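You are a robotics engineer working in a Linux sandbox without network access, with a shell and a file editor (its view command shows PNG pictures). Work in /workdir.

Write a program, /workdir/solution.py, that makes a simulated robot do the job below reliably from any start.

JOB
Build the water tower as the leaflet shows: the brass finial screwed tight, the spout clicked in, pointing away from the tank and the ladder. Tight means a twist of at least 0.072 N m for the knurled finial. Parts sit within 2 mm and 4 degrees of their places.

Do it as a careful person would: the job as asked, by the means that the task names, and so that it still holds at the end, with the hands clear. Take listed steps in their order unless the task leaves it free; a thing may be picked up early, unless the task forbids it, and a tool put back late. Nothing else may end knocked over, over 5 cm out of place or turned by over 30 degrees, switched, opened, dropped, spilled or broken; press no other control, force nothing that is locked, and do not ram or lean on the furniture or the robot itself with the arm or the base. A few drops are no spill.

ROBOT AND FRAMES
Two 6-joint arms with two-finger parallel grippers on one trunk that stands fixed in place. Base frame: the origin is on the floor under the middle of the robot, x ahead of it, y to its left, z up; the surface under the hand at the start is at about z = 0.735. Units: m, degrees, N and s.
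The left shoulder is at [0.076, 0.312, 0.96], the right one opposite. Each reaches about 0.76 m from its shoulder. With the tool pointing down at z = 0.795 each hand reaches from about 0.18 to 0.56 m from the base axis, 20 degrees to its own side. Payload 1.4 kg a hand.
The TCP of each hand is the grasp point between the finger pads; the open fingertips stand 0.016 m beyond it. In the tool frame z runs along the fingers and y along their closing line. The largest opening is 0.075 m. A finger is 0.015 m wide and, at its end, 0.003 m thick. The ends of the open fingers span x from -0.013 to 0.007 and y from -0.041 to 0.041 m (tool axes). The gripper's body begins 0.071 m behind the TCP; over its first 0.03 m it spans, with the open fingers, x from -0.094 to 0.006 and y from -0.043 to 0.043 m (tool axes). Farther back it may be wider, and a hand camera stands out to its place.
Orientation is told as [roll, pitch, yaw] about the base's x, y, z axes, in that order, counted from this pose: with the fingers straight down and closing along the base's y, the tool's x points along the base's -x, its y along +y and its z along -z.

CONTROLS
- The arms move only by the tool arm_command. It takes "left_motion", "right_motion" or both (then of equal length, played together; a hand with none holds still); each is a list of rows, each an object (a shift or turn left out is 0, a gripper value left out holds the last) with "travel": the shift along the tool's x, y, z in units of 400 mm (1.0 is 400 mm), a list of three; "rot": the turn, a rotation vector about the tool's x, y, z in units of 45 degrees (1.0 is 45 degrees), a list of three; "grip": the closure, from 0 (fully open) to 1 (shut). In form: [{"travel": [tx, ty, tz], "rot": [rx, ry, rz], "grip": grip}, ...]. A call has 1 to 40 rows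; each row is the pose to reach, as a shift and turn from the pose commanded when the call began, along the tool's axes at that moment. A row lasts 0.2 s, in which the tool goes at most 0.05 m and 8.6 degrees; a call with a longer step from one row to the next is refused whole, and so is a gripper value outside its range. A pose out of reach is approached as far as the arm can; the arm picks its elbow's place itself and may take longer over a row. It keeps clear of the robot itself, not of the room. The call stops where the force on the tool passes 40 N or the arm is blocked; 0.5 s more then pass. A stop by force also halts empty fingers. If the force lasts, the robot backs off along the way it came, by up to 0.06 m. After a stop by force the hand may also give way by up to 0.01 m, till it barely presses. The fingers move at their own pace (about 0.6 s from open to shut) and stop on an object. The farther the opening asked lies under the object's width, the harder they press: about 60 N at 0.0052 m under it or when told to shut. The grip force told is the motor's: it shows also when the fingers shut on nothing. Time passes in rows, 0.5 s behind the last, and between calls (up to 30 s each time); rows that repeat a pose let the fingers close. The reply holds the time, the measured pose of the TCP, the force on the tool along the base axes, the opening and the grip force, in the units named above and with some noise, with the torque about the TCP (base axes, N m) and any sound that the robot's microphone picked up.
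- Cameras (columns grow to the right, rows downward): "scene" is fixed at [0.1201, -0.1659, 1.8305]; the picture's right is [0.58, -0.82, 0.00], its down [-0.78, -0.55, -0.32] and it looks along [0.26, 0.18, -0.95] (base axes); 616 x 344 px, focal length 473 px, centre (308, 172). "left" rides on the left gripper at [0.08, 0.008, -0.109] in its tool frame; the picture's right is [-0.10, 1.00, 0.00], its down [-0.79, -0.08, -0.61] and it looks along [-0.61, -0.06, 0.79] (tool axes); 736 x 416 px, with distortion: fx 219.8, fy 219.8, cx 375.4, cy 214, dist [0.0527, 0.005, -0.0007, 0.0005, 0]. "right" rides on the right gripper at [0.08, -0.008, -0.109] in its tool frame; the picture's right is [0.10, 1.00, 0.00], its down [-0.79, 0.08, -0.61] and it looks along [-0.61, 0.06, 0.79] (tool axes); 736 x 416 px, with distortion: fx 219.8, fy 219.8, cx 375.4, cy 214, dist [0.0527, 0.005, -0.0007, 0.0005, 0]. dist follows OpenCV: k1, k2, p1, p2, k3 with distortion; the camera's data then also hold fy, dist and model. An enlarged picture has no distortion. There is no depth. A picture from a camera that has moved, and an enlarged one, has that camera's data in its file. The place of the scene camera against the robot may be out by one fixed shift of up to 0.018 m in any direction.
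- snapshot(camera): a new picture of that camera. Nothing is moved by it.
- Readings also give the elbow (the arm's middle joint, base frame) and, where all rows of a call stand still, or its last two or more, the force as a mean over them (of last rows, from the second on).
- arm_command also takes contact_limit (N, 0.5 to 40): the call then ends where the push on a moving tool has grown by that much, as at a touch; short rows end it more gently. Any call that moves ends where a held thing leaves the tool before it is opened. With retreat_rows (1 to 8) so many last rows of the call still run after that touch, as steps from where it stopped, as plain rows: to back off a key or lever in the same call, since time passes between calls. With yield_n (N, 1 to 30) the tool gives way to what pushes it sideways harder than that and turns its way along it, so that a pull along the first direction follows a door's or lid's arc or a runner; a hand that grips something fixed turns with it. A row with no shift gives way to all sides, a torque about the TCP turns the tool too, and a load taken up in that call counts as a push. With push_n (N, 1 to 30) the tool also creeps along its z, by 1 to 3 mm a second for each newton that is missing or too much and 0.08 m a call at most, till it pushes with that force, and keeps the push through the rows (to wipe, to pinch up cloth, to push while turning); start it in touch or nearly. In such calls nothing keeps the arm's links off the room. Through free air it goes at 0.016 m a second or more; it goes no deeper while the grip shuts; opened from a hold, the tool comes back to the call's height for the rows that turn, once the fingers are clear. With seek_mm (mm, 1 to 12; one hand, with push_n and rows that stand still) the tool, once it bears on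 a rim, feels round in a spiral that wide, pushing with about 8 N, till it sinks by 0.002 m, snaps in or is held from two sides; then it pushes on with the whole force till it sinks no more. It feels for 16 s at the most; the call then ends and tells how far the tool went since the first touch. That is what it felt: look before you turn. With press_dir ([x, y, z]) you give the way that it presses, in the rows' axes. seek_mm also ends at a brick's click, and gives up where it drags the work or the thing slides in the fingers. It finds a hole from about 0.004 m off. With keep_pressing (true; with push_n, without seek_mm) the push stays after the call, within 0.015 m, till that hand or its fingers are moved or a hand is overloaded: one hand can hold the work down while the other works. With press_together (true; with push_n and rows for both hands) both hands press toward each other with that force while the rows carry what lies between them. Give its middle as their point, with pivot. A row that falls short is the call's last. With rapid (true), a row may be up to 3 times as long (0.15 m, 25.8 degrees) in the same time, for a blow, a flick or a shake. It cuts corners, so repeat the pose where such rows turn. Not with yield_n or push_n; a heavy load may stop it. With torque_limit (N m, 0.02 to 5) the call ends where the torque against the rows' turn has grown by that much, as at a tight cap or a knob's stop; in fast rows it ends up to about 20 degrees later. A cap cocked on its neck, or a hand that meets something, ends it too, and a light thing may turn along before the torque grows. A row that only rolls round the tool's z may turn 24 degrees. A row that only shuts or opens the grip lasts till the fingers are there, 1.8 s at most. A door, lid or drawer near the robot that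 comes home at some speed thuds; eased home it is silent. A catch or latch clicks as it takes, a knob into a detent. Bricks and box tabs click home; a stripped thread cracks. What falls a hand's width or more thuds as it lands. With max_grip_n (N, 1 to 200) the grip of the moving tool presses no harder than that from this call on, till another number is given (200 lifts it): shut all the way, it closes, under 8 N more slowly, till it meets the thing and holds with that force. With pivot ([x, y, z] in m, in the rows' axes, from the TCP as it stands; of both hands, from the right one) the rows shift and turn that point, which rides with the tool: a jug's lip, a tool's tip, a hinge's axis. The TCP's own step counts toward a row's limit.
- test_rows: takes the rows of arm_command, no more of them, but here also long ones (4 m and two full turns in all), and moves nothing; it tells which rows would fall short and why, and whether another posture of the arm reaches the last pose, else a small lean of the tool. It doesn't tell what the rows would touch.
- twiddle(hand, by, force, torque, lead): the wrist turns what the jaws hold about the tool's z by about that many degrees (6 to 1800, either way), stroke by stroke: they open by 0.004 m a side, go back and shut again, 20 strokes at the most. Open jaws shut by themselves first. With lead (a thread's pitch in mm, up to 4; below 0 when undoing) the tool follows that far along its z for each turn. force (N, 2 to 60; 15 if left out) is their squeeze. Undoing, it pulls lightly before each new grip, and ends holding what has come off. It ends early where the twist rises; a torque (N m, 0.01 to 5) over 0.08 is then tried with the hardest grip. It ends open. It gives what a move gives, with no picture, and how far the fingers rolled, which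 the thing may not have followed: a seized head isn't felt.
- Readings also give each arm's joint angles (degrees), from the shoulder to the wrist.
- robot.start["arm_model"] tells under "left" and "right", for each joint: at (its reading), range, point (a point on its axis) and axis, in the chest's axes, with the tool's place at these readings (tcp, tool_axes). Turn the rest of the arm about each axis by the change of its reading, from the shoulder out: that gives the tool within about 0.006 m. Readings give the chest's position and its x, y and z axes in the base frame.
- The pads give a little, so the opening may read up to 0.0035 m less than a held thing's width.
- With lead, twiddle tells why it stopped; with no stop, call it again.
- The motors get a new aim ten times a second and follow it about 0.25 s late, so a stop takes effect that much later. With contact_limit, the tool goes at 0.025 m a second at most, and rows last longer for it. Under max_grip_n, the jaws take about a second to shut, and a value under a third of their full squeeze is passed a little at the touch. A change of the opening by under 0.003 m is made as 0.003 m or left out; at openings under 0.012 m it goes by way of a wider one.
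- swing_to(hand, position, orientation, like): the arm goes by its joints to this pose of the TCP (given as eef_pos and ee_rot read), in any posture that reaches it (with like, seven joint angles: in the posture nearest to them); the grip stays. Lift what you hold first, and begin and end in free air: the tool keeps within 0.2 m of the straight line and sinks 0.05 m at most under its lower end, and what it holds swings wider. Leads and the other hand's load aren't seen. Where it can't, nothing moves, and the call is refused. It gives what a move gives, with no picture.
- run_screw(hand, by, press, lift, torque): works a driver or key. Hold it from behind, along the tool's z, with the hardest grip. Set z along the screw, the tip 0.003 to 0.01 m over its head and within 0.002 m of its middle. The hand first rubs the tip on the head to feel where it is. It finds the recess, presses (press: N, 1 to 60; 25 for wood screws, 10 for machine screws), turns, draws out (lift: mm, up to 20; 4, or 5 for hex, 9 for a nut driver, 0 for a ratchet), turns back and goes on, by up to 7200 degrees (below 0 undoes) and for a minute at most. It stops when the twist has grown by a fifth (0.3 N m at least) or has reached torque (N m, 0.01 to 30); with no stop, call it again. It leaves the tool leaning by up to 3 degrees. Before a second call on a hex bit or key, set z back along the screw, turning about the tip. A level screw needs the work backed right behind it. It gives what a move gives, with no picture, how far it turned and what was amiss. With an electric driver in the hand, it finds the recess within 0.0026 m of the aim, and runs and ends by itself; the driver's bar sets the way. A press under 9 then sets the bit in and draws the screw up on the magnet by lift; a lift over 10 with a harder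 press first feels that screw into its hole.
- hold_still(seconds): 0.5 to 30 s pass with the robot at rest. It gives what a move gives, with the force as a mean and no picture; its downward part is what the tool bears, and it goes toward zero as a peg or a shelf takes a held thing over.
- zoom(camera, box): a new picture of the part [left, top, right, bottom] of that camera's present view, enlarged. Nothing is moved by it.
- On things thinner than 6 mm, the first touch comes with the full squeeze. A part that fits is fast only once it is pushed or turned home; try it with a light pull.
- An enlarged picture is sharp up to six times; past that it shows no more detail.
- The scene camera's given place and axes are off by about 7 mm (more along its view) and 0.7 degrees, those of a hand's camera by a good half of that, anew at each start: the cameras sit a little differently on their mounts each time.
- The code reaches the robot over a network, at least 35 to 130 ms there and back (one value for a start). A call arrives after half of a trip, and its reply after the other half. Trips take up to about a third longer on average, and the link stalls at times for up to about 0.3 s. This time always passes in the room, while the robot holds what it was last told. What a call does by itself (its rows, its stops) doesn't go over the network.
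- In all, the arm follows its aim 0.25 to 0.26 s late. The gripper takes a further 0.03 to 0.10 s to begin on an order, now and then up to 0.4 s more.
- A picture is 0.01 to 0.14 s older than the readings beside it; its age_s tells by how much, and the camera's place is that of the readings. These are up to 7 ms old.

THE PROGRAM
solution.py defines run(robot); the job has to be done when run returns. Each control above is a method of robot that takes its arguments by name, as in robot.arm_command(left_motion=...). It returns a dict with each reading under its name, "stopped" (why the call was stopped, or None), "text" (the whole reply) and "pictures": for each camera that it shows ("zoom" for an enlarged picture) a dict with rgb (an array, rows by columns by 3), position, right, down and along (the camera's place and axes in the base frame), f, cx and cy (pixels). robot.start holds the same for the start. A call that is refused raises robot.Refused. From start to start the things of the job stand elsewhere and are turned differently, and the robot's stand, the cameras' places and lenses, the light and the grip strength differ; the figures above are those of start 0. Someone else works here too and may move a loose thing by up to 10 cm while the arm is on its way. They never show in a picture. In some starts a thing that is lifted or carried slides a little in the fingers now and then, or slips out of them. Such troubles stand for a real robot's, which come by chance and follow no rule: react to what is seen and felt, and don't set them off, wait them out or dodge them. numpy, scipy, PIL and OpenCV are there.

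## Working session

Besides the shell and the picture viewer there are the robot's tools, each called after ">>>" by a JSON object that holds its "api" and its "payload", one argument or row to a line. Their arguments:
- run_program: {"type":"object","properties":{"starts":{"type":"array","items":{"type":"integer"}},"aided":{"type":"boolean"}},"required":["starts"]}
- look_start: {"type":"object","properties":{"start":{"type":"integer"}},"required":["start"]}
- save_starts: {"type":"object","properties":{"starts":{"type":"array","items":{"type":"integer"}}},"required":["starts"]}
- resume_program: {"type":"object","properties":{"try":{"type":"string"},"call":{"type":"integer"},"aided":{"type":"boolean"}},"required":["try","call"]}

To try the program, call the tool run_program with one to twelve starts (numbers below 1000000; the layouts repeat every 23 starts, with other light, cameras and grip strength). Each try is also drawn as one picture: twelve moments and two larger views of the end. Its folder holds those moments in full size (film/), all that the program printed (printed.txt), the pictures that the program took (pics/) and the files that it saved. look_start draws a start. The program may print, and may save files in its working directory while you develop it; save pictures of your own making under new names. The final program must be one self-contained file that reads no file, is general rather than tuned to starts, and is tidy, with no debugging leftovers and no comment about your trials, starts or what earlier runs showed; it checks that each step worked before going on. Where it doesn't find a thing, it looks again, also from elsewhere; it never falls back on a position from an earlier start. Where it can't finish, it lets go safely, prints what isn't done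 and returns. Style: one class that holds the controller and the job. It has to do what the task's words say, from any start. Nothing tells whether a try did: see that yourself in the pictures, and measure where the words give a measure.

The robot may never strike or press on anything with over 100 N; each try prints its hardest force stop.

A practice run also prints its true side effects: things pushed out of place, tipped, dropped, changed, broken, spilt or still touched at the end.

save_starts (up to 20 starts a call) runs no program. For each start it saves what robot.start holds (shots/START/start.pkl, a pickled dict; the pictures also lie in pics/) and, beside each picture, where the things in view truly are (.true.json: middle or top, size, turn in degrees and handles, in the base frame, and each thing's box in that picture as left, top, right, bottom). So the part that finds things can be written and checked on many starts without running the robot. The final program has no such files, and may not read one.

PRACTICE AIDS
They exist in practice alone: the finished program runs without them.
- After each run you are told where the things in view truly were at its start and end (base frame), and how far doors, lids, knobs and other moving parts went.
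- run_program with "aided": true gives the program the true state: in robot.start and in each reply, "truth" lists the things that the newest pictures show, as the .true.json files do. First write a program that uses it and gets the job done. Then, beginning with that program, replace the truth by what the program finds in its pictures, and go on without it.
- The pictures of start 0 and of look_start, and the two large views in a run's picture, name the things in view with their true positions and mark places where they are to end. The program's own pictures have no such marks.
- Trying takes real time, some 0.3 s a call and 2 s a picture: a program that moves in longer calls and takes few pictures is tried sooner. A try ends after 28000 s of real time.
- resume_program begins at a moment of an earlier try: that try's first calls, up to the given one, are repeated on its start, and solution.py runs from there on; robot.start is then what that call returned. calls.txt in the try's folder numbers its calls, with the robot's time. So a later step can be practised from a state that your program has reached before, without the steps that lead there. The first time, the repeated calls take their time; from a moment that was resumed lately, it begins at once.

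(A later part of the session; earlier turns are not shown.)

View /workdir/runs/037_start26/film.png

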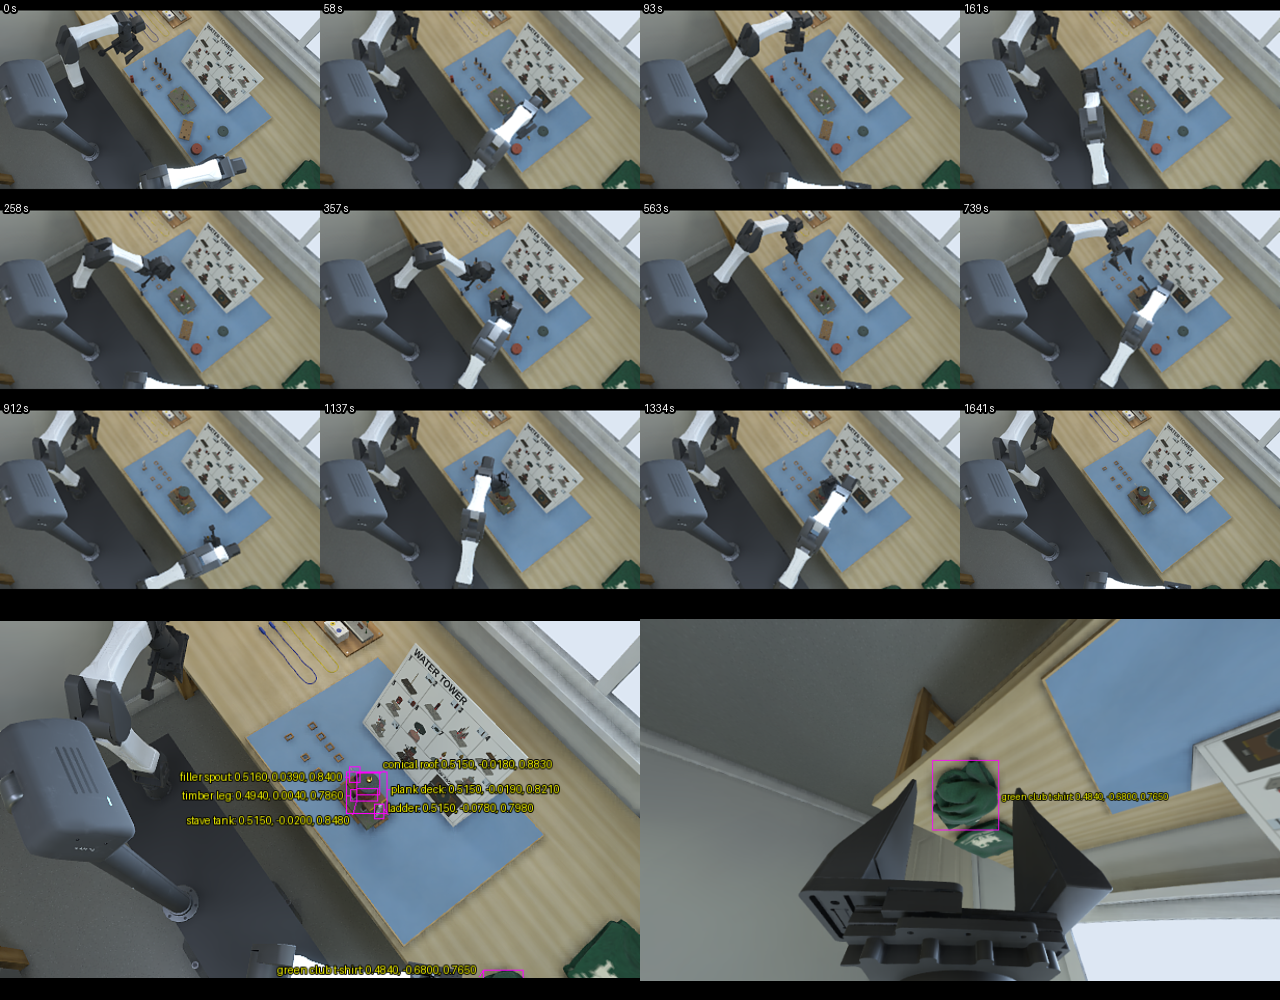

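>>> {"api": "run_program", "payload": {
  "starts": [46,47,48,49,50,51]
}}

```text
start 46: the program ran to its end; ended at 1605 s after 951 calls; force stops 0; side effects: none; picture: runs/038_start46/film.png
truly, at the start (base frame, m): boarded pipe shaft middle [0.502, 0.147, 0.775], turned -24.0 degrees; timber leg middle [0.44, 0.17, 0.778], turned -90.0 degrees; timber leg middle [0.44, 0.125, 0.778], turned -90.0 degrees; timber leg middle [0.44, 0.08, 0.778], turned -90.0 degrees; timber leg middle [0.44, 0.035, 0.778], turned -90.0 degrees; plank deck middle [0.339, -0.325, 0.751], turned 97.0 degrees; stave tank middle [0.422, -0.277, 0.769], turned -109.0 degrees; conical roof middle [0.476, -0.421, 0.754], turned 127.0 degrees; ladder middle [0.36, 0.18, 0.79], turned -90.0 degrees; knurled finial middle [0.255, -0.334, 0.751], turned 12.0 degrees; filler spout middle [0.247, 0.075, 0.75], turned -61.0 degrees; tower base middle [0.415, -0.12, 0.822], turned -90.0 degrees; blue project board middle [0.51, -0.12, 0.742], turned -90.0 degrees; water tower leaflet middle [0.667, -0.12, 0.877], turned -90.0 degrees; blue lead middle [0.54, 0.421, 0.737]
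truly, at the end (base frame, m): boarded pipe shaft middle [0.415, -0.119, 0.783], turned -90.0 degrees; timber leg middle [0.394, -0.142, 0.786], turned 0.0 degrees; timber leg middle [0.394, -0.096, 0.786], turned -90.0 degrees; timber leg middle [0.436, -0.142, 0.786], turned -1.0 degrees; timber leg middle [0.436, -0.096, 0.786], turned 179.0 degrees; plank deck middle [0.415, -0.119, 0.821], turned -91.0 degrees; stave tank middle [0.415, -0.119, 0.848], turned -92.0 degrees; conical roof middle [0.414, -0.119, 0.883], turned 178.0 degrees; ladder middle [0.415, -0.178, 0.798], turned -92.0 degrees; knurled finial middle [0.415, -0.119, 0.905], turned 140.0 degrees; filler spout middle [0.416, -0.061, 0.84], turned -91.0 degrees; blue lead middle [0.54, 0.421, 0.737]; green club t-shirt middle [0.384, -0.78, 0.765], its own corners (two of the hem, then the upper outer ends) [[0.306, -0.759, 0.737], [0.373, -0.809, 0.74], [0.371, -0.866, 0.736], [0.329, -0.691, 0.736]], the middle of its top edge [0.482, -0.805, 0.744], 18% lying open
The water tower is built.

start 47: the program ran to its end; ended at 1510 s after 856 calls; force stops 0; side effects: none; picture: runs/038_start47/film.png
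truly, at the start (base frame, m): boarded pipe shaft middle [0.361, 0.288, 0.775], turned 162.0 degrees; timber leg middle [0.49, 0.22, 0.778], turned -90.0 degrees; timber leg middle [0.49, 0.175, 0.778], turned -90.0 degrees; timber leg middle [0.49, 0.13, 0.778], turned -90.0 degrees; timber leg middle [0.49, 0.085, 0.778], turned -90.0 degrees; plank deck middle [0.321, -0.276, 0.751], turned 84.0 degrees; stave tank middle [0.404, -0.395, 0.769], turned -15.0 degrees; conical roof middle [0.502, -0.223, 0.754], turned -141.0 degrees; ladder middle [0.41, 0.23, 0.79], turned -90.0 degrees; knurled finial middle [0.341, -0.389, 0.751], turned 137.0 degrees; filler spout middle [0.592, 0.128, 0.75], turned 20.0 degrees; green club t-shirt middle [0.433, -0.73, 0.765], its own corners (two of the hem, then the upper outer ends) [[0.356, -0.709, 0.737], [0.422, -0.759, 0.74], [0.421, -0.816, 0.736], [0.378, -0.641, 0.736]], the middle of its top edge [0.532, -0.755, 0.744], 18% lying open; blue lead middle [0.59, 0.471, 0.737]; blue plug middle [0.57, 0.624, 0.741], turned 180.0 degrees
truly, at the end (base frame, m): boarded pipe shaft middle [0.466, -0.069, 0.783], turned 90.0 degrees; timber leg middle [0.444, -0.092, 0.786], turned 0.0 degrees; timber leg middle [0.445, -0.046, 0.786], turned -90.0 degrees; timber leg middle [0.486, -0.093, 0.786], turned -1.0 degrees; timber leg middle [0.487, -0.047, 0.786], turned 180.0 degrees; plank deck middle [0.465, -0.069, 0.821], turned -91.0 degrees; stave tank middle [0.465, -0.07, 0.848], turned -10.0 degrees; conical roof middle [0.465, -0.07, 0.883], turned -111.0 degrees; ladder middle [0.465, -0.128, 0.798], turned -91.0 degrees; knurled finial middle [0.466, -0.069, 0.905], turned -154.0 degrees; filler spout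 middle [0.466, -0.011, 0.84], turned -90.0 degrees; green club t-shirt middle [0.433, -0.73, 0.765], its own corners (two of the hem, then the upper outer ends) [[0.356, -0.709, 0.737], [0.422, -0.759, 0.74], [0.421, -0.816, 0.736], [0.378, -0.641, 0.736]], the middle of its top edge [0.532, -0.755, 0.744], 18% lying open; blue lead middle [0.59, 0.471, 0.737]; blue plug middle [0.57, 0.624, 0.741], turned 180.0 degrees
The water tower is built.

start 48: the program ran to its end; ended at 1426 s after 831 calls; force stops 0; side effects: none; picture: runs/038_start48/film.png
truly, at the start (base frame, m): boarded pipe shaft middle [0.38, -0.02, 0.775], turned -45.0 degrees; timber leg middle [0.54, 0.17, 0.778], turned -90.0 degrees; timber leg middle [0.54, 0.125, 0.778], turned -90.0 degrees; timber leg middle [0.54, 0.08, 0.778], turned -90.0 degrees; timber leg middle [0.54, 0.035, 0.778], turned -90.0 degrees; plank deck middle [0.417, -0.286, 0.751], turned 88.0 degrees; stave tank middle [0.506, -0.426, 0.769], turned 150.0 degrees; conical roof middle [0.607, -0.4, 0.754], turned 136.0 degrees; ladder middle [0.46, 0.18, 0.79], turned -90.0 degrees; knurled finial middle [0.623, -0.314, 0.751], turned 103.0 degrees; filler spout middle [0.627, -0.017, 0.75], turned -109.0 degrees; tower base middle [0.515, -0.12, 0.822], turned -90.0 degrees; blue project board middle [0.61, -0.12, 0.742], turned -90.0 degrees; blue lead middle [0.64, 0.421, 0.737]; water tower leaflet middle [0.767, -0.12, 0.877], turned -90.0 degrees; blue plug middle [0.62, 0.574, 0.741], turned 180.0 degrees
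truly, at the end (base frame, m): boarded pipe shaft middle [0.515, -0.12, 0.783], turned -91.0 degrees; timber leg middle [0.494, -0.143, 0.786], turned -1.0 degrees; timber leg middle [0.495, -0.096, 0.786], turned -90.0 degrees; timber leg middle [0.536, -0.143, 0.786], turned -1.0 degrees; timber leg middle [0.537, -0.097, 0.786], turned 180.0 degrees; plank deck middle [0.516, -0.12, 0.821], turned -92.0 degrees; stave tank middle [0.515, -0.12, 0.848], turned -117.0 degrees; conical roof middle [0.515, -0.119, 0.883], turned 179.0 degrees; ladder middle [0.515, -0.179, 0.798], turned -92.0 degrees; knurled finial middle [0.515, -0.12, 0.905], turned -161.0 degrees; filler spout middle [0.517, -0.062, 0.84], turned -92.0 degrees
Setback: the right hand was stopped: out of reach
The water tower is built.

start 49: the program ran to its end; ended at 1539 s after 906 calls; force stops 0; side effects: none; picture: runs/038_start49/film.png
truly, at the start (base frame, m): boarded pipe shaft middle [0.353, 0.251, 0.775], turned 65.0 degrees; timber leg middle [0.54, 0.27, 0.778], turned -90.0 degrees; timber leg middle [0.54, 0.225, 0.778], turned -90.0 degrees; timber leg middle [0.54, 0.18, 0.778], turned -90.0 degrees; timber leg middle [0.54, 0.135, 0.778], turned -90.0 degrees; plank deck middle [0.426, -0.171, 0.751], turned 38.0 degrees; stave tank middle [0.4, -0.287, 0.769], turned -9.0 degrees; conical roof middle [0.587, -0.295, 0.754], turned -105.0 degrees; ladder middle [0.46, 0.28, 0.79], turned -90.0 degrees; knurled finial middle [0.497, -0.279, 0.751], turned -115.0 degrees; filler spout middle [0.37, 0.155, 0.75], turned 156.0 degrees; green club t-shirt middle [0.484, -0.68, 0.765], its own corners (two of the hem, then the upper outer ends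) [[0.406, -0.659, 0.737], [0.472, -0.709, 0.74], [0.471, -0.766, 0.736], [0.429, -0.591, 0.736]], the middle of its top edge [0.582, -0.705, 0.744], 18% lying open; tower base middle [0.515, -0.02, 0.822], turned -90.0 degrees
truly, at the end (base frame, m): boarded pipe shaft middle [0.516, -0.021, 0.783], turned 0.0 degrees; timber leg middle [0.495, -0.044, 0.786], turned 0.0 degrees; timber leg middle [0.495, 0.003, 0.786], turned -90.0 degrees; timber leg middle [0.537, -0.044, 0.786], turned 0.0 degrees; timber leg middle [0.537, 0.002, 0.786], turned 180.0 degrees; plank deck middle [0.516, -0.021, 0.821], turned -92.0 degrees; stave tank middle [0.515, -0.021, 0.848], turned -41.0 degrees; conical roof middle [0.515, -0.02, 0.883], turned -63.0 degrees; ladder middle [0.516, -0.079, 0.798], turned -90.0 degrees; knurled finial middle [0.516, -0.02, 0.905], turned 130.0 degrees; filler spout middle [0.517, 0.037, 0.84], turned -90.0 degrees; green club t-shirt middle [0.484, -0.68, 0.765], its own corners (two of the hem, then the upper outer ends) [[0.406, -0.659, 0.737], [0.472, -0.709, 0.74], [0.471, -0.766, 0.736], [0.429, -0.591, 0.736]], the middle of its top edge [0.582, -0.705, 0.744], 18% lying open
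The water tower is built.

start 50: the program ran to its end; ended at 2598 s after 1703 calls; force stops 1, the hardest at 40 N; side effects: none; picture: runs/038_start50/film.png
truly, at the start (base frame, m): boarded pipe shaft middle [0.458, 0.188, 0.775], turned -54.0 degrees; timber leg middle [0.49, 0.17, 0.778], turned -90.0 degrees; timber leg middle [0.49, 0.125, 0.778], turned -90.0 degrees; timber leg middle [0.49, 0.08, 0.778], turned -90.0 degrees; timber leg middle [0.49, 0.035, 0.778], turned -90.0 degrees; plank deck middle [0.39, -0.31, 0.751], turned -90.0 degrees; stave tank middle [0.33, -0.459, 0.769], turned -76.0 degrees; conical roof middle [0.528, -0.485, 0.754], turned 83.0 degrees; ladder middle [0.41, 0.18, 0.79], turned -90.0 degrees; knurled finial middle [0.331, -0.362, 0.751], turned -119.0 degrees; filler spout middle [0.364, -0.048, 0.75], turned 43.0 degrees; tower base middle [0.465, -0.12, 0.822], turned -90.0 degrees; blue project board middle [0.56, -0.12, 0.742], turned -90.0 degrees; blue lead middle [0.59, 0.421, 0.737]
truly, at the end (base frame, m): boarded pipe shaft middle [0.465, -0.117, 0.783], turned 0.0 degrees; timber leg middle [0.444, -0.14, 0.786], turned 1.0 degrees; timber leg middle [0.444, -0.094, 0.786], turned -89.0 degrees; timber leg middle [0.486, -0.14, 0.786], turned -1.0 degrees; timber leg middle [0.486, -0.094, 0.786], turned 180.0 degrees; plank deck middle [0.466, -0.117, 0.821], turned -91.0 degrees; stave tank middle [0.465, -0.117, 0.848], turned -92.0 degrees; conical roof middle [0.465, -0.118, 0.883], turned 115.0 degrees; ladder middle [0.465, -0.176, 0.798], turned -92.0 degrees; knurled finial middle [0.465, -0.117, 0.905], turned 160.0 degrees; filler spout middle [0.466, -0.059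, 0.84], turned -90.0 degrees; blue lead middle [0.59, 0.421, 0.737]; green club t-shirt middle [0.434, -0.78, 0.765], its own corners (two of the hem, then the upper outer ends) [[0.356, -0.759, 0.737], [0.423, -0.809, 0.74], [0.421, -0.866, 0.736], [0.379, -0.691, 0.736]], the middle of its top edge [0.532, -0.805, 0.744], 18% lying open
Setback: the right hand was stopped: stopped in row 16 (right hand): the force on the tool passed its limit at 40 N (the readings are from after the stop); the commanded pose is now the measured one
Setback: the ladder does not go into its socket
Setback: the ladder does not go into its socket
Setback: the ladder does not go into its socket
Setback: the ladder does not go into its socket
Setback: the ladder does not go into its socket
The water tower is built.

start 51: the program ran to its end; ended at 1446 s after 831 calls; force stops 0; side effects: none; picture: runs/038_start51/film.png
truly, at the start (base frame, m): boarded pipe shaft middle [0.518, 0.135, 0.775], turned -101.0 degrees; timber leg middle [0.44, 0.27, 0.778], turned -90.0 degrees; timber leg middle [0.44, 0.225, 0.778], turned -90.0 degrees; timber leg middle [0.44, 0.18, 0.778], turned -90.0 degrees; timber leg middle [0.44, 0.135, 0.778], turned -90.0 degrees; plank deck middle [0.548, -0.301, 0.751], turned -43.0 degrees; stave tank middle [0.302, -0.251, 0.769], turned -53.0 degrees; conical roof middle [0.414, -0.331, 0.754], turned -51.0 degrees; ladder middle [0.36, 0.28, 0.79], turned -90.0 degrees; knurled finial middle [0.478, -0.179, 0.751], turned 22.0 degrees; filler spout middle [0.495, 0.226, 0.75], turned -85.0 degrees; tower base middle [0.415, -0.02, 0.822], turned -90.0 degrees; green club t-shirt middle [0.384, -0.68, 0.765], its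 own corners (two of the hem, then the upper outer ends) [[0.306, -0.659, 0.737], [0.372, -0.709, 0.74], [0.371, -0.766, 0.736], [0.329, -0.591, 0.736]], the middle of its top edge [0.482, -0.705, 0.744], 18% lying open; blue project board middle [0.51, -0.02, 0.742], turned -90.0 degrees; blue lead middle [0.54, 0.521, 0.737]; water tower leaflet middle [0.667, -0.02, 0.877], turned -90.0 degrees
truly, at the end (base frame, m): boarded pipe shaft middle [0.416, -0.02, 0.783], turned -90.0 degrees; timber leg middle [0.394, -0.043, 0.786], turned -90.0 degrees; timber leg middle [0.395, 0.003, 0.786], turned -180.0 degrees; timber leg middle [0.437, -0.043, 0.786], turned 0.0 degrees; timber leg middle [0.437, 0.003, 0.786], turned -180.0 degrees; plank deck middle [0.416, -0.02, 0.821], turned -92.0 degrees; stave tank middle [0.415, -0.02, 0.848], turned 34.0 degrees; conical roof middle [0.415, -0.019, 0.883], turned -6.0 degrees; ladder middle [0.416, -0.079, 0.798], turned -91.0 degrees; knurled finial middle [0.416, -0.02, 0.905], turned -153.0 degrees; filler spout middle [0.418, 0.038, 0.84], turned -92.0 degrees; green club t-shirt middle [0.384, -0.68, 0.765], its own corners (two of the hem, then the upper outer ends) [[0.306, -0.659, 0.737], [0.372, -0.709, 0.74], [0.371, -0.766, 0.736], [0.329, -0.591, 0.736]], the middle of its top edge [0.482, -0.705, 0.744], 18% lying open; blue lead middle [0.54, 0.521, 0.737]; blue plug middle [0.52, 0.675, 0.741], turned -180.0 degrees
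The water tower is built.
```

```bash
cd /workdir && head -c 1500 runs/038_start50/calls.txt; echo; wc -l runs/038_start50/calls.txt; ls runs/038_start50/pics | wc -l; ls runs/038_start50/pics | tail -5; wc -l src/*.py
```

```text
1 0.8 s arm_command
2 1.6 s arm_command
3 5.6 s arm_command
4 8.3 s arm_command
5 8.4 s zoom
6 8.4 s snapshot
7 8.6 s snapshot
8 8.6 s zoom
9 12.8 s arm_command
10 12.8 s snapshot
11 12.9 s zoom
12 18.7 s arm_command
13 18.8 s snapshot
14 18.9 s zoom
15 22.6 s arm_command
16 22.6 s snapshot
17 22.7 s zoom
18 27.4 s arm_command
19 32.7 s arm_command
20 32.8 s zoom
21 32.8 s snapshot
22 33.0 s snapshot
23 33.0 s zoom
24 37.3 s arm_command
25 37.4 s snapshot
26 37.4 s zoom
27 42.9 s arm_command
28 43.0 s snapshot
29 43.1 s zoom
30 46.7 s arm_command
31 46.7 s snapshot
32 46.8 s zoom
33 53.0 s arm_command
34 56.6 s arm_command
35 56.6 s snapshot
36 56.9 s zoom
37 57.5 s zoom
38 58.0 s zoom
39 58.6 s zoom
40 59.2 s zoom
41 59.5 s zoom
42 63.3 s arm_command
43 68.1 s arm_command
44 68.2 s snapshot
45 68.6 s zoom
46 69.0 s zoom
47 74.0 s arm_command
48 78.1 s arm_command
49 78.2 s snapshot
50 78.6 s zoom
51 83.4 s arm_command
52 85.0 s arm_command
53 90.5 s arm_command
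54 90.5 s snapshot
55 90.6 s zoom
56 92.5 s arm_command
57 94.2 s arm_command
58 95.6 s arm_command
59 95.7 s zoom
60 96.7 s arm_command
61 98.8 s arm_command
62 100.2 s arm_command
63 100.2 s zoom
64 102.2 s arm_command
65 107.5 s arm_command
66 107.5 s snapshot
67 107.6 s zoom
68 115.2 s arm_command
69 115.2 s snapshot
70 115.6 s zoom
71 116.4 s arm_command
72 117.4 s arm_command
73 117.5 s zoom
74 117.8 s zoom
75 118.9 s arm_command
76 119.6 s arm_command
77 120.4 s arm_command
78 121.2 s arm_command
79 121.2 s zoo
1703 runs/038_start50/calls.txt
1068
990_zoom.png
996_zoom.json
996_zoom.png
997_zoom.json
997_zoom.png
    12 src/00_head.py
   103 src/a_geom.py
   148 src/b_shape.py
   197 src/c_vision.py
   128 src/d_arm.py
    66 src/e_models.py
   244 src/f_plan.py
   192 src/g_find.py
   295 src/h1_motion.py
   148 src/h2_look.py
    97 src/h3_plan.py
   328 src/h4_handle.py
   106 src/h5_fasten.py
   156 src/h5_nudge.py
   104 src/h6_job.py
  2324 total
```

View /workdir/runs/038_start50/film.png

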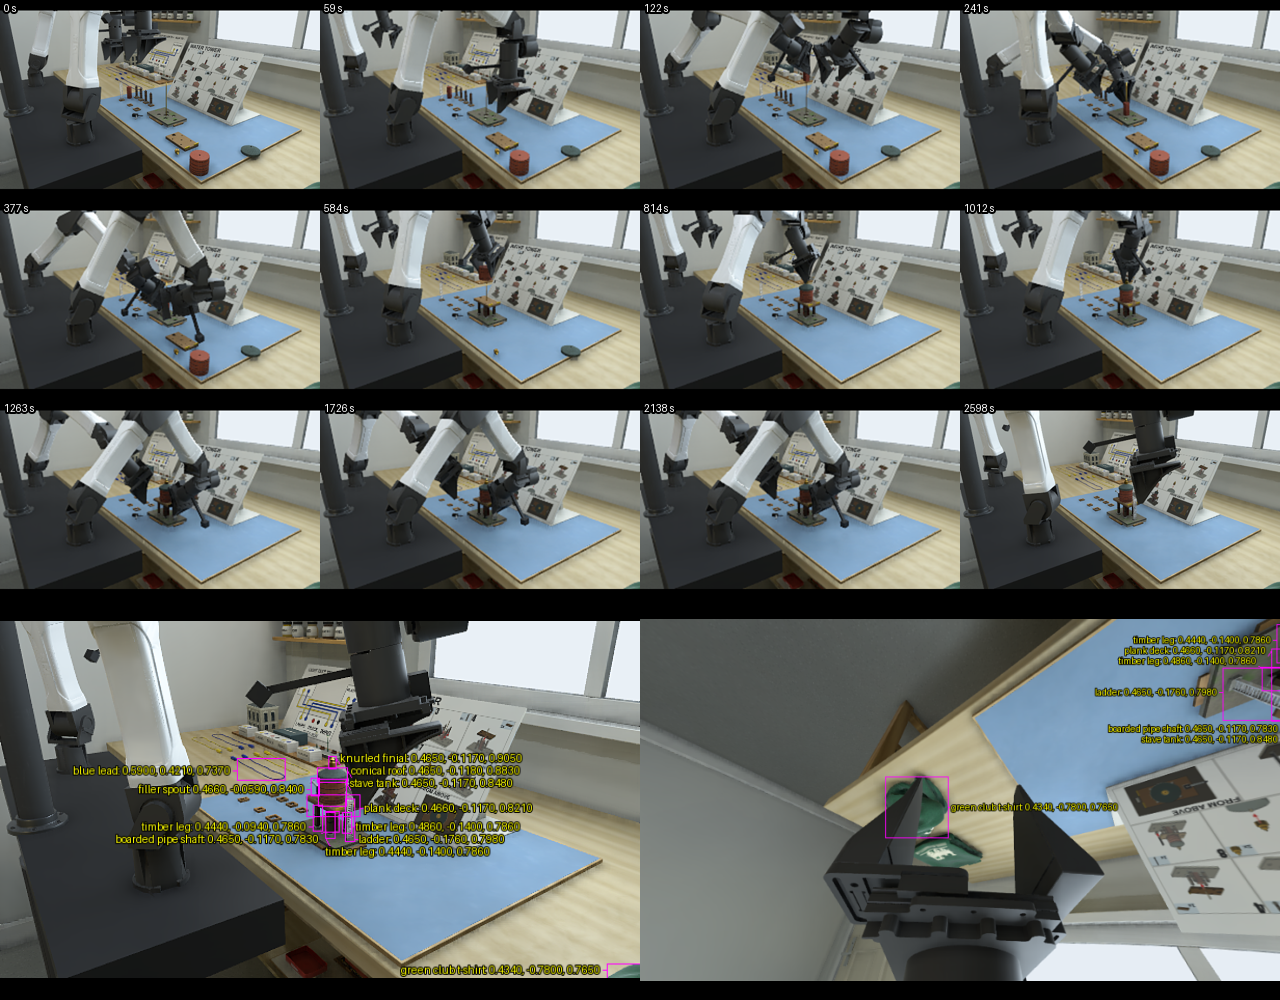

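```bash
cd /workdir && cat src/h6_job.py src/h5_fasten.py
```

```text
    # ------------------------------------------------------------ the job

    def next_part(self):
        """The first part that is not seated, or one of its kind that is in hand already."""
        missing = [part for part in self.parts if not part.fitted]
        in_hand = [part for part in missing if part.kind is missing[0].kind and self.holder(part)]
        return next(iter(in_hand + missing), None)

    def advance(self, part):
        """Makes the next move that brings the part nearer to its seat."""
        hand = next((hand for hand in self.hands.values() if hand.part), None)
        if self.alarmed and not (hand and self.started(hand.part)):
            self.review()
        elif hand and hand.part is not part:
            self.put_back(hand)
        elif part.pose is None:
            self.find(part)
        elif hand and self.started(part):
            target = least_spun(part.kind, self.seat_of(part), self.held_pose(hand))
            self.set_down(hand, part, self.stations(part, False)[0], target)
        elif part.kind.name == "finial" and self.started(part):
            self.screw(part)
        else:
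            step = self.plan(part)
            if step and hand:
                self.put(hand, part, *step[1:3])
            elif step:
                self.pick(step[0], part, *step[1:])
            elif hand:
                self.put_back(hand)
            else:
                self.dislodge(part)

    def recover(self, again):
        """After a setback, eases the hands off the work and finds out where the part is."""
        for hand in self.hands.values():
            part = hand.part
            if part and self.snapped(part):
                self.release(hand, self.seat_of(part))
            elif part and hand.width < hand.span - min(4 * MM, 0.7 * hand.span):
                part.pose, hand.part = self.held_pose(hand), None
                self.set_jaws(hand, opening_for(hand.span))
                self.glide(hand, [backed_off(self.tool(hand), 20 * MM)])
                self.find_again(hand, part)
            elif part and again and self.started(part) and self.held_pose(hand)[2, 3] < part.mouths[0] - 3 * MM:
                self.release(hand, self.held_pose(hand))
                self.inspect(hand, part, True)
            elif part:
                self.glide(hand, [shift(z=(3 if self.started(part) else 12) * MM) @ self.tool(hand)], 4 * MM)
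            elif hand.grip == 1:
                self.set_jaws(hand, opening_for(hand.span))
                self.glide(hand, [backed_off(self.tool(hand), HOVER)], 5 * MM)

    def attempt(self, action, *args):
        """Carries out an action, and tells whether it went through without a setback."""
        try:
            action(*args)
        except self.troubles as trouble:
            print(f"Setback: {trouble}")
            return False
        return True

    def install(self, part):
        """Works on the part, through regrasps and new beginnings, until it is seated or an earlier one needs care."""
        setbacks = 0
        while self.next_part() is part:
            part.moves += 1
            if part.moves > 40:
                raise RuntimeError(f"the {part.kind.name} could not be fitted")
            setbacks = 0 if self.attempt(self.advance, part) else setbacks + 1
            if setbacks:
                self.attempt(self.recover, setbacks > 1)

    def let_go(self, hand):
        """Leaves a held part in its seat if it has got that far, else back where it was taken from."""
        if not self.started(hand.part):
            tool = hand.part.pose @ inv(hand.hold)
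            self.go(hand, backed_off(shift(z=16 * MM) @ tool, 35 * MM))
            self.glide(hand, [shift(z=16 * MM) @ tool, tool], 4 * MM)
        self.release(hand, self.held_pose(hand))

    def clear_hands(self):
        """Brings both hands back to rest, empty."""
        for hand in list(self.hands.values()) * 2:
            if not hand.part or self.attempt(self.let_go, hand):
                self.attempt(self.park, hand)

    def assemble(self):
        """Installs the parts in the leaflet's order, looking the tower over before the deck goes on and at the end."""
        while self.next_part():
            self.install(self.next_part())
            if not self.next_part() or self.next_part() is self.named("deck"):
                self.attempt(self.review)

    def build(self):
        if any(self.attempt(self.survey) for _ in range(3)):
            self.attempt(self.assemble)
        self.clear_hands()
        missing = [part.kind.name for part in self.parts if not part.fitted]
        print("Not done: " + ", ".join(missing) if missing else "The water tower is built.")


def run(robot):
    TowerBuilder(robot).build()
    # ------------------------------------------------------------ screwing and clicking

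    def free_turn(self, hand, tool, width, obstacles):
        """Tool poses along the longest clockwise stroke about the rod that the arm can make from this one."""
        tools = np.array([spin(EZ, -degrees) @ tool for degrees in np.arange(0, STROKE, 3.9)])
        q = self.joints(hand, tools)
        fine = (joint_room(hand.links, q) > 5) & (np.abs(np.diff(q, axis=0, prepend=q[:1])).max(1) < 9 * DEG)
        q = q[:np.argmin(np.r_[fine, False])]
        rooms = self.clearances(hand, hand_solid(width), q, obstacles) if len(q) else ()
        return tools[:len(list(itertools.takewhile(lambda room: room > 0, rooms)))]

    def stir(self, hand):
        """Rubs the held finial about on the rod's tip in growing circles, until it drops round it."""
        foot = self.held_pose(hand)[:3, 3]
        aim = shift(*-foot[:2]) @ self.aimed(hand)
        for radius in np.array([1.2, 1.8, 2.4, 3.0]) * MM:
            self.glide(hand, [shift(*polar(radius, t)) @ aim for t in np.linspace(0, 2 * np.pi, 20)])
            if self.held_pose(hand)[2, 3] < foot[2] - 1.3 * MM:
                break
        self.glide(hand, [aim])

    def start_thread(self, hand):
        """Sets the finial on the rod's tip and gives it its first turn."""
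        for attempt in range(8):
            aside = self.rng.normal(0, 0.7 * MM, 2) * (attempt > 1)
            self.lower(hand, (ROD_TOP + 4) * MM)
            target = self.steer(hand, shift(*aside, (ROD_TOP + 3) * MM), True)
            self.lower(hand, (THREAD_START - 3) * MM)
            self.measure(hand, target, True)
            if self.held_pose(hand)[2, 3] > (THREAD_START + 0.7) * MM:
                self.stir(hand)
                self.measure(hand, target, True)
            foot = self.held_pose(hand)[:3, 3] / MM
            if foot[2] < THREAD_START + 0.7 and np.linalg.norm(foot[:2]) < 2.2:
                stroke = self.free_turn(hand, self.aimed(hand), hand.width, self.obstacles(hand, hand.part))
                if len(stroke) > 1:
                    self.glide(hand, stroke[1:16])
                return shift(z=THREAD_START * MM)
        raise RuntimeError("the finial does not go onto the rod")

    def plan_stroke(self, part):
        """The hand that can turn the finial farthest in one stroke, and its poses for a finial at height zero."""
        obstacles, found = self.obstacles(None, part), []
        for hand, tilt, azimuth in itertools.product(self.hands.values(), (30, 40, 50), range(-10, 130, 10)):
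            grasp = shift(z=9 * MM) @ leaning(azimuth, tilt) @ shift(1 * MM, 0, -11.5 * MM)
            tools = self.free_turn(hand, shift(*part.pose[:3, 3]) @ grasp, opening_for(17 * MM), obstacles)
            if len(tools) > 12:
                room = joint_room(hand.links, self.joints(hand, tools)).min()
                found.append((len(tools) + min(room, 20) / 3 - tilt / 10, hand, grasp, len(tools)))
        if not found:
            raise RuntimeError("no room to turn the finial")
        _, hand, grasp, count = max(found, key=lambda row: row[0])
        return hand, np.array([spin(EZ, -3.9 * k) @ grasp for k in range(count)])

    def see_finial(self, hand, part):
        """The finial's height on the rod."""
        roof = self.named("roof")
        view, _ = self.register(hand, self.around(part, part.pose, self.around(roof, roof.pose)), True)
        if not self.refit(part, [view], spread((0.7, 0.7, 1.5), (1, 1, 0.1))) or not on_rod(part.pose):
            raise RuntimeError("the finial is not seen on the rod")
        return part.pose[2, 3]

    def stroke(self, hand, tools, squeeze):
        """Grips the finial, turns it along these poses and goes back; gives the turn made before the twist rose."""
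        self.trim(hand, tools[0], 0.7 * MM)
        self.set_jaws(hand, 0.0, squeeze)
        if abs(hand.width - 14.5 * MM) > 2 * MM:
            raise RuntimeError("the fingers miss the finial")
        stopped = self.glide(hand, shift(z=-1.2 * MM) @ tools[1:], torque_limit=TWIST)["stopped"]
        row = np.argmin([np.linalg.norm(gap(self.tool(hand), tool)[3:]) for tool in tools])
        self.set_jaws(hand, opening_for(17 * MM))
        self.glide(hand, tools[row::-1])
        return 3.9 * row if stopped else None

    def screw(self, part):
        """Turns the finial down the rod, stroke by stroke, until it is home and resists the twist asked for."""
        hand, tools = self.plan_stroke(part)
        hand.span = 17 * MM
        self.park(self.other(hand))
        self.ready_jaws(hand, opening_for(hand.span))
        self.go(hand, backed_off(shift(z=part.pose[2, 3]) @ tools[0], HOVER))
        self.look(hand, BASE.corners)
        self.glide(hand, [shift(z=self.see_finial(hand, part)) @ tools[0]], 5 * MM)
        heights, tight = [], 0
        while tight < 2:
            heights.append(self.see_finial(hand, part))
            idle = sum(height < heights[-1] + 0.3 * MM for height in heights)
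            if idle > 9:
                raise RuntimeError("the finial does not come tight")
            turn = self.stroke(hand, shift(z=heights[-1]) @ tools, 30.0 if idle < 5 else 60.0)
            tight += turn is not None and heights[-1] < part.seat[2, 3] + 1 * MM
        part.pose, part.fitted = shift(z=heights[-1]), True
        self.glide(hand, [backed_off(self.tool(hand), HOVER)])

    def snapped(self, part):
        """Whether this is the spout, and it has been heard to click into its pocket."""
        return self.clicked and part.kind.name == "spout" and self.held_pose(self.holder(part))[2, 3] > 50 * MM

    def click_home(self, hand, target):
        """Presses the spout into its pocket, harder and harder, until it clicks."""
        self.set_jaws(hand, 0.0, 60.0)
        for force in range(6, 44, 4):
            if self.clicked:
                break
            self.bear(hand, [(target, -force * EZ)], 1.5 * MM)
        self.bear(hand, [(target, 0 * EZ)], 3 * MM)
```

```bash
cd /workdir && cat src/h4_handle.py
```

```text
    # ------------------------------------------------------------ taking and putting

    @staticmethod
    def around(part, frame, *more):
        """Points that a close picture of the part at this pose should take in."""
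        corners = carry(frame, part.kind.box.corners)
        return np.vstack([corners + 8 * MM * way for way in STAR] + list(more))

    @staticmethod
    def beneath(part, frame):
        """Points round what the part stands on at this pose."""
        return carry(frame, part.kind.box.corners * (1.5, 1.5, 0)) - 22 * MM * EZ

    def find_again(self, hand, part):
        """Finds a part that is not where it was expected, first from where the hand is."""
        part.last_pose, part.pose = part.pose, None
        (view, eye), = self.look(hand)
        self.identify(hand, part, view, eye)
        self.find(part)

    def find(self, part):
        self.search([part], 20)
        if part.pose is None:
            raise RuntimeError(f"the {part.kind.name} is not to be seen")
        self.judge(part)

    def judge(self, part):
        """Notes whether the part is seated; the finial and the spout are judged by the twist and the click instead."""
        error = gap(part.pose, least_spun(part.kind, self.seat_of(part), part.pose))
        seated = np.linalg.norm(error[:3]) < 1.8 * MM and np.linalg.norm(error[3:]) < 3 * DEG
        part.fitted = seated and part.kind.name not in ("finial", "spout")

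    def trim(self, hand, tool, within):
        """Corrects the aim until the tool itself, which trails it, is at this pose or proves to be held back."""
        for gain in (0.9, 0.7, 0.6, 0.6):
            error = gap(self.tool(hand), tool)
            if np.linalg.norm(error[:3] * (1, 1, 0.7)) < within and np.linalg.norm(error[3:]) < 0.8 * DEG:
                break
            self.glide(hand, [nudge(self.aimed(hand), gain * error)], 3 * MM)
            if np.linalg.norm(gap(self.tool(hand), self.aimed(hand))[:3] * (1, 1, 0.7)) > 5.5 * MM:
                self.glide(hand, [self.tool(hand)])
                break

    def approach(self, hand, part, tool, width):
        """The opening that passes the part and its neighbours best, and how far off the fingers are clear of it."""
        own, others = carry(part.pose, part.kind.skin), self.obstacles(hand, part)[0]
        way = [backed_off(tool, distance) for distance in np.linspace(0, HOVER, 4)]

        def risk(opening):
            solid = hand_solid(opening)
            return sum(np.exp(-min(point_clearance(solid, t, points) for t in way) / (2 * MM))
                       for points in (own, others))

        hover = HOVER
        while (hover < 75 * MM and point_clearance(hand_solid(0), backed_off(tool, hover), own) < 10 * MM
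               and joint_room(hand.links, self.joints(hand, backed_off(tool, hover + 10 * MM)))[0] > 3):
            hover += 10 * MM
        return min((opening_for(width + extra * MM) for extra in (0, 4, 8, 13)), key=risk), hover

    def pick(self, hand, part, station, tool, width):
        """Takes the part; gives up, to plan anew, if it proves to be elsewhere."""
        grasp, planned = inv(part.pose) @ tool, part.pose
        self.park(self.other(hand))
        opening, hover = self.approach(hand, part, tool, width)
        self.ready_jaws(hand, opening)
        self.go(hand, backed_off(tool, hover))
        guess, doubt = at_rest(part.kind, part.pose)
        if not self.refit(part, self.look(hand, self.around(part, part.pose))[-1:], doubt, guess):
            return self.find_again(hand, part)
        moved_by = gap(planned, part.pose)
        if np.linalg.norm(moved_by[:3]) > 4 * MM or np.linalg.norm(moved_by[3:]) > 5 * DEG:
            return
        tool = part.pose @ grasp
        self.trim(hand, backed_off(tool, hover - 4 * MM), 2 * MM)
        self.glide(hand, [backed_off(tool, 15 * MM)], 7 * MM)
        self.glide(hand, [shift(z=1 * MM) @ tool], 4 * MM)
        views = self.look(hand, self.around(part, part.pose), wide=False)
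        if not self.refit(part, views, spread((0.8, 0.8, 0.4), (0.3, 0.3, 1.5))):
            self.glide(hand, [backed_off(tool, hover)])
            return self.find_again(hand, part)
        self.trim(hand, part.pose @ grasp, 0.9 * MM)
        tool = self.tool(hand)
        self.set_jaws(hand, 0.0)
        if not width - 3.5 * MM < hand.width < width + 2 * MM:
            self.set_jaws(hand, opening)
            self.glide(hand, [backed_off(tool, hover)])
            return self.find_again(hand, part)
        # The pads square and centre the part; only its place along them depends on where the tool came to rest.
        hand.part, hand.span = part, width
        hand.hold = nudge(inv(grasp), gap(inv(grasp), inv(tool) @ part.pose) * (1, 0, 1, 0, 1, 0))
        if not self.started(part):
            raised = shift(z=station.rise) @ self.aimed(hand)
            self.glide(hand, [raised], 4 * MM)
            self.check_hold(hand, self.look(hand, self.around(part, self.held_pose(hand)), wide=False)[-1])
            self.glide(hand, [backed_off(raised, standoff(station))])

    def slides(self, hand):
        """The held part's middle, and the five ways in which it can move in the fingers, as steps per mm or degree."""
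        part_kind, tool, frame = hand.part.kind, self.tool(hand), self.held_pose(hand)
        middle, closing, none = carry(frame, part_kind.body.middle), tool[:3, 1], np.zeros(3)
        across = unit(np.cross(closing, middle - (tool @ hand.mount)[:3, 3]))
        limb = frame @ ROUND_LIMBS.get((part_kind.name, round(hand.span / MM, 1)), np.zeros((4, 4)))
        shifts = [np.r_[way, none] * MM for way in (across, closing, np.cross(across, closing))]
        turns = [np.r_[none, closing], np.r_[np.cross(limb[:3, 3] - middle, limb[:3, 2]), limb[:3, 2]]]
        return middle, np.array(shifts + [turn * DEG for turn in turns]).T

    def check_hold(self, hand, view):
        """Sees in the hand's own picture whether the part has slid in the fingers; gives the doubt that is left."""
        part, frame, (middle, slides) = hand.part, self.held_pose(hand), self.slides(hand)
        share, amounts = -1.0, np.zeros(5)
        for sizes, tries in SLIDES:
            if share < 0.88:
                ways = slides * sizes
                found = fit([view], [(part.kind.body, frame)], middle, ways @ ways.T + spread(0.2, 0.3),
                            self.blockers([part]) + FIXTURES, 320, tries)
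                if found.share > share + 0.1 and found.count >= 15:
                    share, amounts = found.share, sizes * np.linalg.lstsq(ways, found.step, rcond=None)[0]
        ways = slides * (1.5, 0.35, 1.5, 3, 5)
        if share > 0.55:
            hand.hold = inv(self.tool(hand)) @ motion(middle, slides @ amounts) @ frame
            ways = slides * np.hypot((0.4, 0.35, 1, 1.8, 3), amounts * (0, 0, 1, 1, 0))
        return ways @ ways.T + spread(0.05, 0.02)

    def watch(self, worker, frames, at_tower):
        """Posts the free hand's camera beside the work, where the arms leave room for it."""
        hand = self.other(worker)
        if hand.width < WIDEST - 4 * MM:
            self.ready_jaws(hand, WIDEST)
        for end in itertools.islice(self.posts(worker, frames), 0, 15, 3):
            way = self.route(hand, end)
            if way:
                self.travel(hand, way)
                self.look(hand)
                if at_tower:
                    self.register(hand, BASE.corners, at_tower)
                if hand.sure:
                    return
        self.park(hand)

    def measure(self, hand, target, at_tower):
        """Measures the held part against its target with the hand's own camera and the one that watches."""
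        part, watcher = hand.part, self.other(hand)
        focus = self.around(part, self.held_pose(hand), self.beneath(part, target))
        view, hand_doubt = self.register(hand, focus, at_tower)
        hand_doubt = block_diag(hand_doubt[:3, :3], np.zeros((3, 3)))
        doubt = hand_doubt + self.check_hold(hand, view)
        if not watcher.parked:
            view, _ = self.register(watcher, focus, at_tower)
            frame = self.held_pose(hand)
            middle = carry(frame, part.kind.body.middle)
            # The part's size in the picture says too little of its distance to be trusted.
            depth = np.r_[unit(middle - view[1][:3, 3]), 0, 0, 0] * 2.5 * MM
            total = doubt + np.outer(depth, depth)
            found = fit([view], [(part.kind.body, frame)], middle, total, self.blockers([part]) + FIXTURES, 320, 6)
            if found.share > 0.5 and found.count > 20:
                pull = np.linalg.solve(total, found.step)
                hand.drift = motion(middle, hand_doubt @ pull) @ hand.drift
                hand.hold = inv(self.tool(hand)) @ motion(middle, doubt @ pull) @ frame

    def steer(self, hand, target, at_tower):
        """Brings the held part to the target pose by sight."""
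        for _ in range(3):
            self.measure(hand, target, at_tower)
            target = least_spun(hand.part.kind, target, self.held_pose(hand))
            error = gap(self.held_pose(hand), target)
            self.trim(hand, target @ inv(hand.hold), 0.55 * MM)
            if np.linalg.norm(error[:3]) < 2.5 * MM and np.linalg.norm(error[3:]) < 1.5 * DEG:
                break
        return target

    def lower(self, hand, height, step=1.5 * MM):
        """Aims the held part's foot straight down, or up, at this height, and tells how far above that it stays."""
        aim = self.aimed(hand)
        self.glide(hand, [shift(z=height - (aim @ hand.hold)[2, 3]) @ aim], step)
        return self.held_pose(hand)[2, 3] - height

    def has_sunk(self, hand, mouth):
        """Whether the held part's foot, aimed well below the mouth, has gone through it and not slid in the fingers."""
        part, hold, height = hand.part, hand.hold, self.held_pose(hand)[2, 3]
        if height > mouth - 3 * MM:
            return False
        self.glide(hand, [self.tool(hand)])
        tool = self.tool(hand)
        self.check_hold(hand, (self.picture(hand, self.around(part, tool @ hold)), tool @ hand.mount))
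        return height + (tool @ (hand.hold - hold))[2, 3] < mouth - 3 * MM

    def bear(self, hand, path, step=1.2 * MM):
        """Moves the held part through (pose, force) pairs, aiming past each as far as the joints give to that force."""
        frames, forces = (np.array(column, float) for column in zip(*path))
        q = self.joints(hand, frames @ inv(hand.hold))
        tools, points, axes = forward(hand.links, q)
        levers = np.cross(axes, (tools @ hand.hold)[:, None, :3, 3] - points)
        self.glide(hand, self.tools(hand, q + np.einsum("njk,nk->nj", levers, forces) / STIFFNESS), step)

    def jiggle(self, hand):
        """Rubs the held part to and fro, bearing lightly on what has stopped it; tells whether it has then dropped."""
        height, aim = self.held_pose(hand)[2, 3], self.aimed(hand)
        aim = shift(z=height - 4.5 * MM - (aim @ hand.hold)[2, 3]) @ aim
        petals = [polar(2.2 * MM * np.sin(2 * t), t) for t in np.linspace(0, 2 * np.pi, 25)]
        self.glide(hand, [shift(*aside) @ aim for aside in petals])
        return self.held_pose(hand)[2, 3] < height - 2 * MM

    def slide_down(self, hand, target, height):
        """Threads the held part down the rod in short stages, easing it where it catches; gives the target as spun."""
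        level = min((ROD_TOP + 6) * MM, self.held_pose(hand)[2, 3] + 3 * MM)
        for attempt in range(7):
            self.lower(hand, level, 3 * MM)
            aside = self.rng.normal(0, 0.7 * MM, 2) * (attempt > 2)
            self.steer(hand, shift(*aside, level - target[2, 3]) @ target, True)
            target = least_spun(hand.part.kind, target, self.held_pose(hand))
            while level > height:
                stage, before = (4.5 if level > (ROD_TOP - 20) * MM else 9) * MM, self.held_pose(hand)[2, 3]
                level = max(level - stage, height)
                short = self.lower(hand, level, 3 * MM)
                caught = short > 3.5 * MM and before - self.held_pose(hand)[2, 3] < 0.45 * stage
                if caught and not self.jiggle(hand):
                    break
            else:
                return target
            level = self.held_pose(hand)[2, 3] + 7 * MM
        raise RuntimeError(f"the {hand.part.kind.name} does not slide down the rod")

    def leans(self, hand, target, most):
        """The foot's four corners, nearest to the wrist first, each with how far the part can lean toward it."""
        corners = carry(pose(target[:3, :3]), list(itertools.product((1, -1), (1, -1), (0,))))
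        stem = [moved(p, hand.hold) for p in hand.part.kind.body.pieces if p.corners[:, 2].min() > 11 * MM]
        solid, obstacles, options = hand_solid(hand.width, stem), self.obstacles(hand), most * np.array([1, 0.75, 0.5])
        for corner in corners[np.argsort(corners @ self.tool(hand)[:3, 2])]:
            q = self.joints(hand, [tipped(target, corner, lean, 0.5, 4) @ inv(hand.hold) for lean in options])
            fine = [lean for lean, end in zip(options, q) if joint_room(hand.links, end[None])[0] > 1
                    and next(self.clearances(hand, solid, end[None], obstacles)) > 0]
            yield corner, fine[0] if fine else 0.35 * most

    def slide_in(self, hand, rim, corner, lean, back, push=0.6, side=2.5, press=3.2):
        """Leans a square foot, slides its lowest corner into that corner of the socket, and rights it."""
        down = -press * EZ
        self.bear(hand, [(tipped(rim, corner, lean, -back, 3), 0 * EZ), (tipped(rim, corner, lean, -back, 0), down),
                         (tipped(rim, corner, lean, -back / 2, 0), down + side * corner),
                         (tipped(rim, corner, lean, push, -0.7), down + side * corner),
                         (tipped(rim, corner, lean / 2, push / 2, -2), down + side / 2 * corner),
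                         (tipped(rim, corner, 0, 0, -4), down)])

    def plug_in(self, hand, target, mouth, at_tower):
        """Works a square foot into its socket, by one corner after another."""
        rim = shift(z=mouth - target[2, 3]) @ target
        corners = list(self.leans(hand, target, 1.2))[::-1] if on_rod(target) else list(self.leans(hand, target, 4.0))
        for corner, lean in (corners + corners[:2]) * 2:
            self.lower(hand, mouth + 5 * MM, 4 * MM)
            self.steer(hand, shift(z=5 * MM) @ rim, at_tower)
            self.slide_in(hand, rim, corner, lean, 1.0 if on_rod(target) else 2.4)
            if self.snapped(hand.part) or self.has_sunk(hand, mouth):
                return
        raise RuntimeError(f"the {hand.part.kind.name} does not go into its socket")

    def onto_pins(self, hand, target, mouth):
        """Lowers the deck over the legs' pins, stirring it where it bears on them."""
        rim = shift(z=mouth - target[2, 3]) @ target
        for radius, twist in ((0, 0), (1, 1.5), (1.5, 3), (2, 4)):
            self.lower(hand, mouth + 5 * MM, 4 * MM)
            self.steer(hand, shift(z=5 * MM) @ rim, True)
            stir = [shift(*polar(radius * MM, t), -3.5 * MM) @ rim @ spin(EZ, twist * np.sin(2 * t))
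                    for t in np.linspace(0, 2 * np.pi, 13) if radius]
            path = [shift(z=-3 * MM) @ rim] + stir + [shift(z=-8 * MM) @ rim]
            self.glide(hand, [frame @ inv(hand.hold) for frame in path], 1.2 * MM)
            if self.has_sunk(hand, mouth):
                return
        raise RuntimeError("the deck does not go onto the legs")

    def enter(self, hand, station, target):
        """Brings the held part through each mouth on the way to its place; gives the pose that it is to be left in."""
        name = hand.part.kind.name
        if name == "finial":
            return self.start_thread(hand)
        if on_rod(target):
            next_stop = station.mouths[1] if len(station.mouths) > 1 else target[2, 3]
            target = self.slide_down(hand, target, next_stop + 5 * MM)
        if name == "deck":
            self.onto_pins(hand, target, station.mouths[-1])
        elif name not in ("tank", "roof"):
            self.plug_in(hand, target, station.mouths[-1], station.seat)
        if name == "spout" and station.seat:
            self.click_home(hand, target)
        return target

    def put(self, hand, part, station, tool):
        """Carries the held part to the station and sets it down; gives up, to plan anew, if it has slid on the way."""
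        target, hold = tool @ hand.hold, hand.hold
        self.go(hand, backed_off(shift(z=station.rise) @ tool, standoff(station)))
        self.check_hold(hand, self.look(hand, self.around(part, self.held_pose(hand)))[-1])
        slid, self.clicked = gap(hold, hand.hold), False
        if np.linalg.norm(slid[:3]) < 4 * MM and np.linalg.norm(slid[3:]) < 5 * DEG:
            self.set_down(hand, part, station, target)

    def put_back(self, hand):
        self.put(hand, hand.part, self.stations(hand.part, False)[1], hand.part.pose @ inv(hand.hold))

    def set_down(self, hand, part, station, target):
        """Works the held part into its place at the station, lets go and looks at it."""
        if len(station.mouths):
            self.watch(hand, [shift(z=station.mouths[0] + 3 * MM - target[2, 3]) @ target, target], station.seat)
        if not self.started(part):
            self.glide(hand, [shift(z=station.rise) @ target @ inv(hand.hold)])
        if len(station.mouths):
            target = self.enter(hand, station, target)
        else:
            self.lower(hand, target[2, 3] + 4 * MM, 4 * MM)
            self.steer(hand, shift(z=3 * MM) @ target, False)
        self.lower(hand, target[2, 3] - 1.5 * MM)
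        self.release(hand, target)
        if not part.fitted:
            self.inspect(hand, part, station.seat)

    def release(self, hand, frame):
        hand.part.fitted = self.snapped(hand.part)
        hand.part.pose, hand.part, tool = frame, None, self.tool(hand)
        self.set_jaws(hand, opening_for(hand.span))
        self.glide(hand, [backed_off(tool, 15 * MM)], 5 * MM)
        self.glide(hand, [backed_off(tool, HOVER)])

    def inspect(self, hand, part, at_tower):
        """Sees where the part has come to rest, and whether that is its seat."""
        focus = self.around(part, part.pose, self.beneath(part, part.pose))
        views = [self.register(h, focus, at_tower)[0] for h in self.hands.values() if not h.parked]
        choices = [views] + [[view] for view in views if len(views) > 1]
        if any(self.refit(part, some, spread((1.5, 1.5, 3), (2, 2, 3))) for some in choices):
            self.judge(part)
        else:
            self.find_again(hand, part)
```

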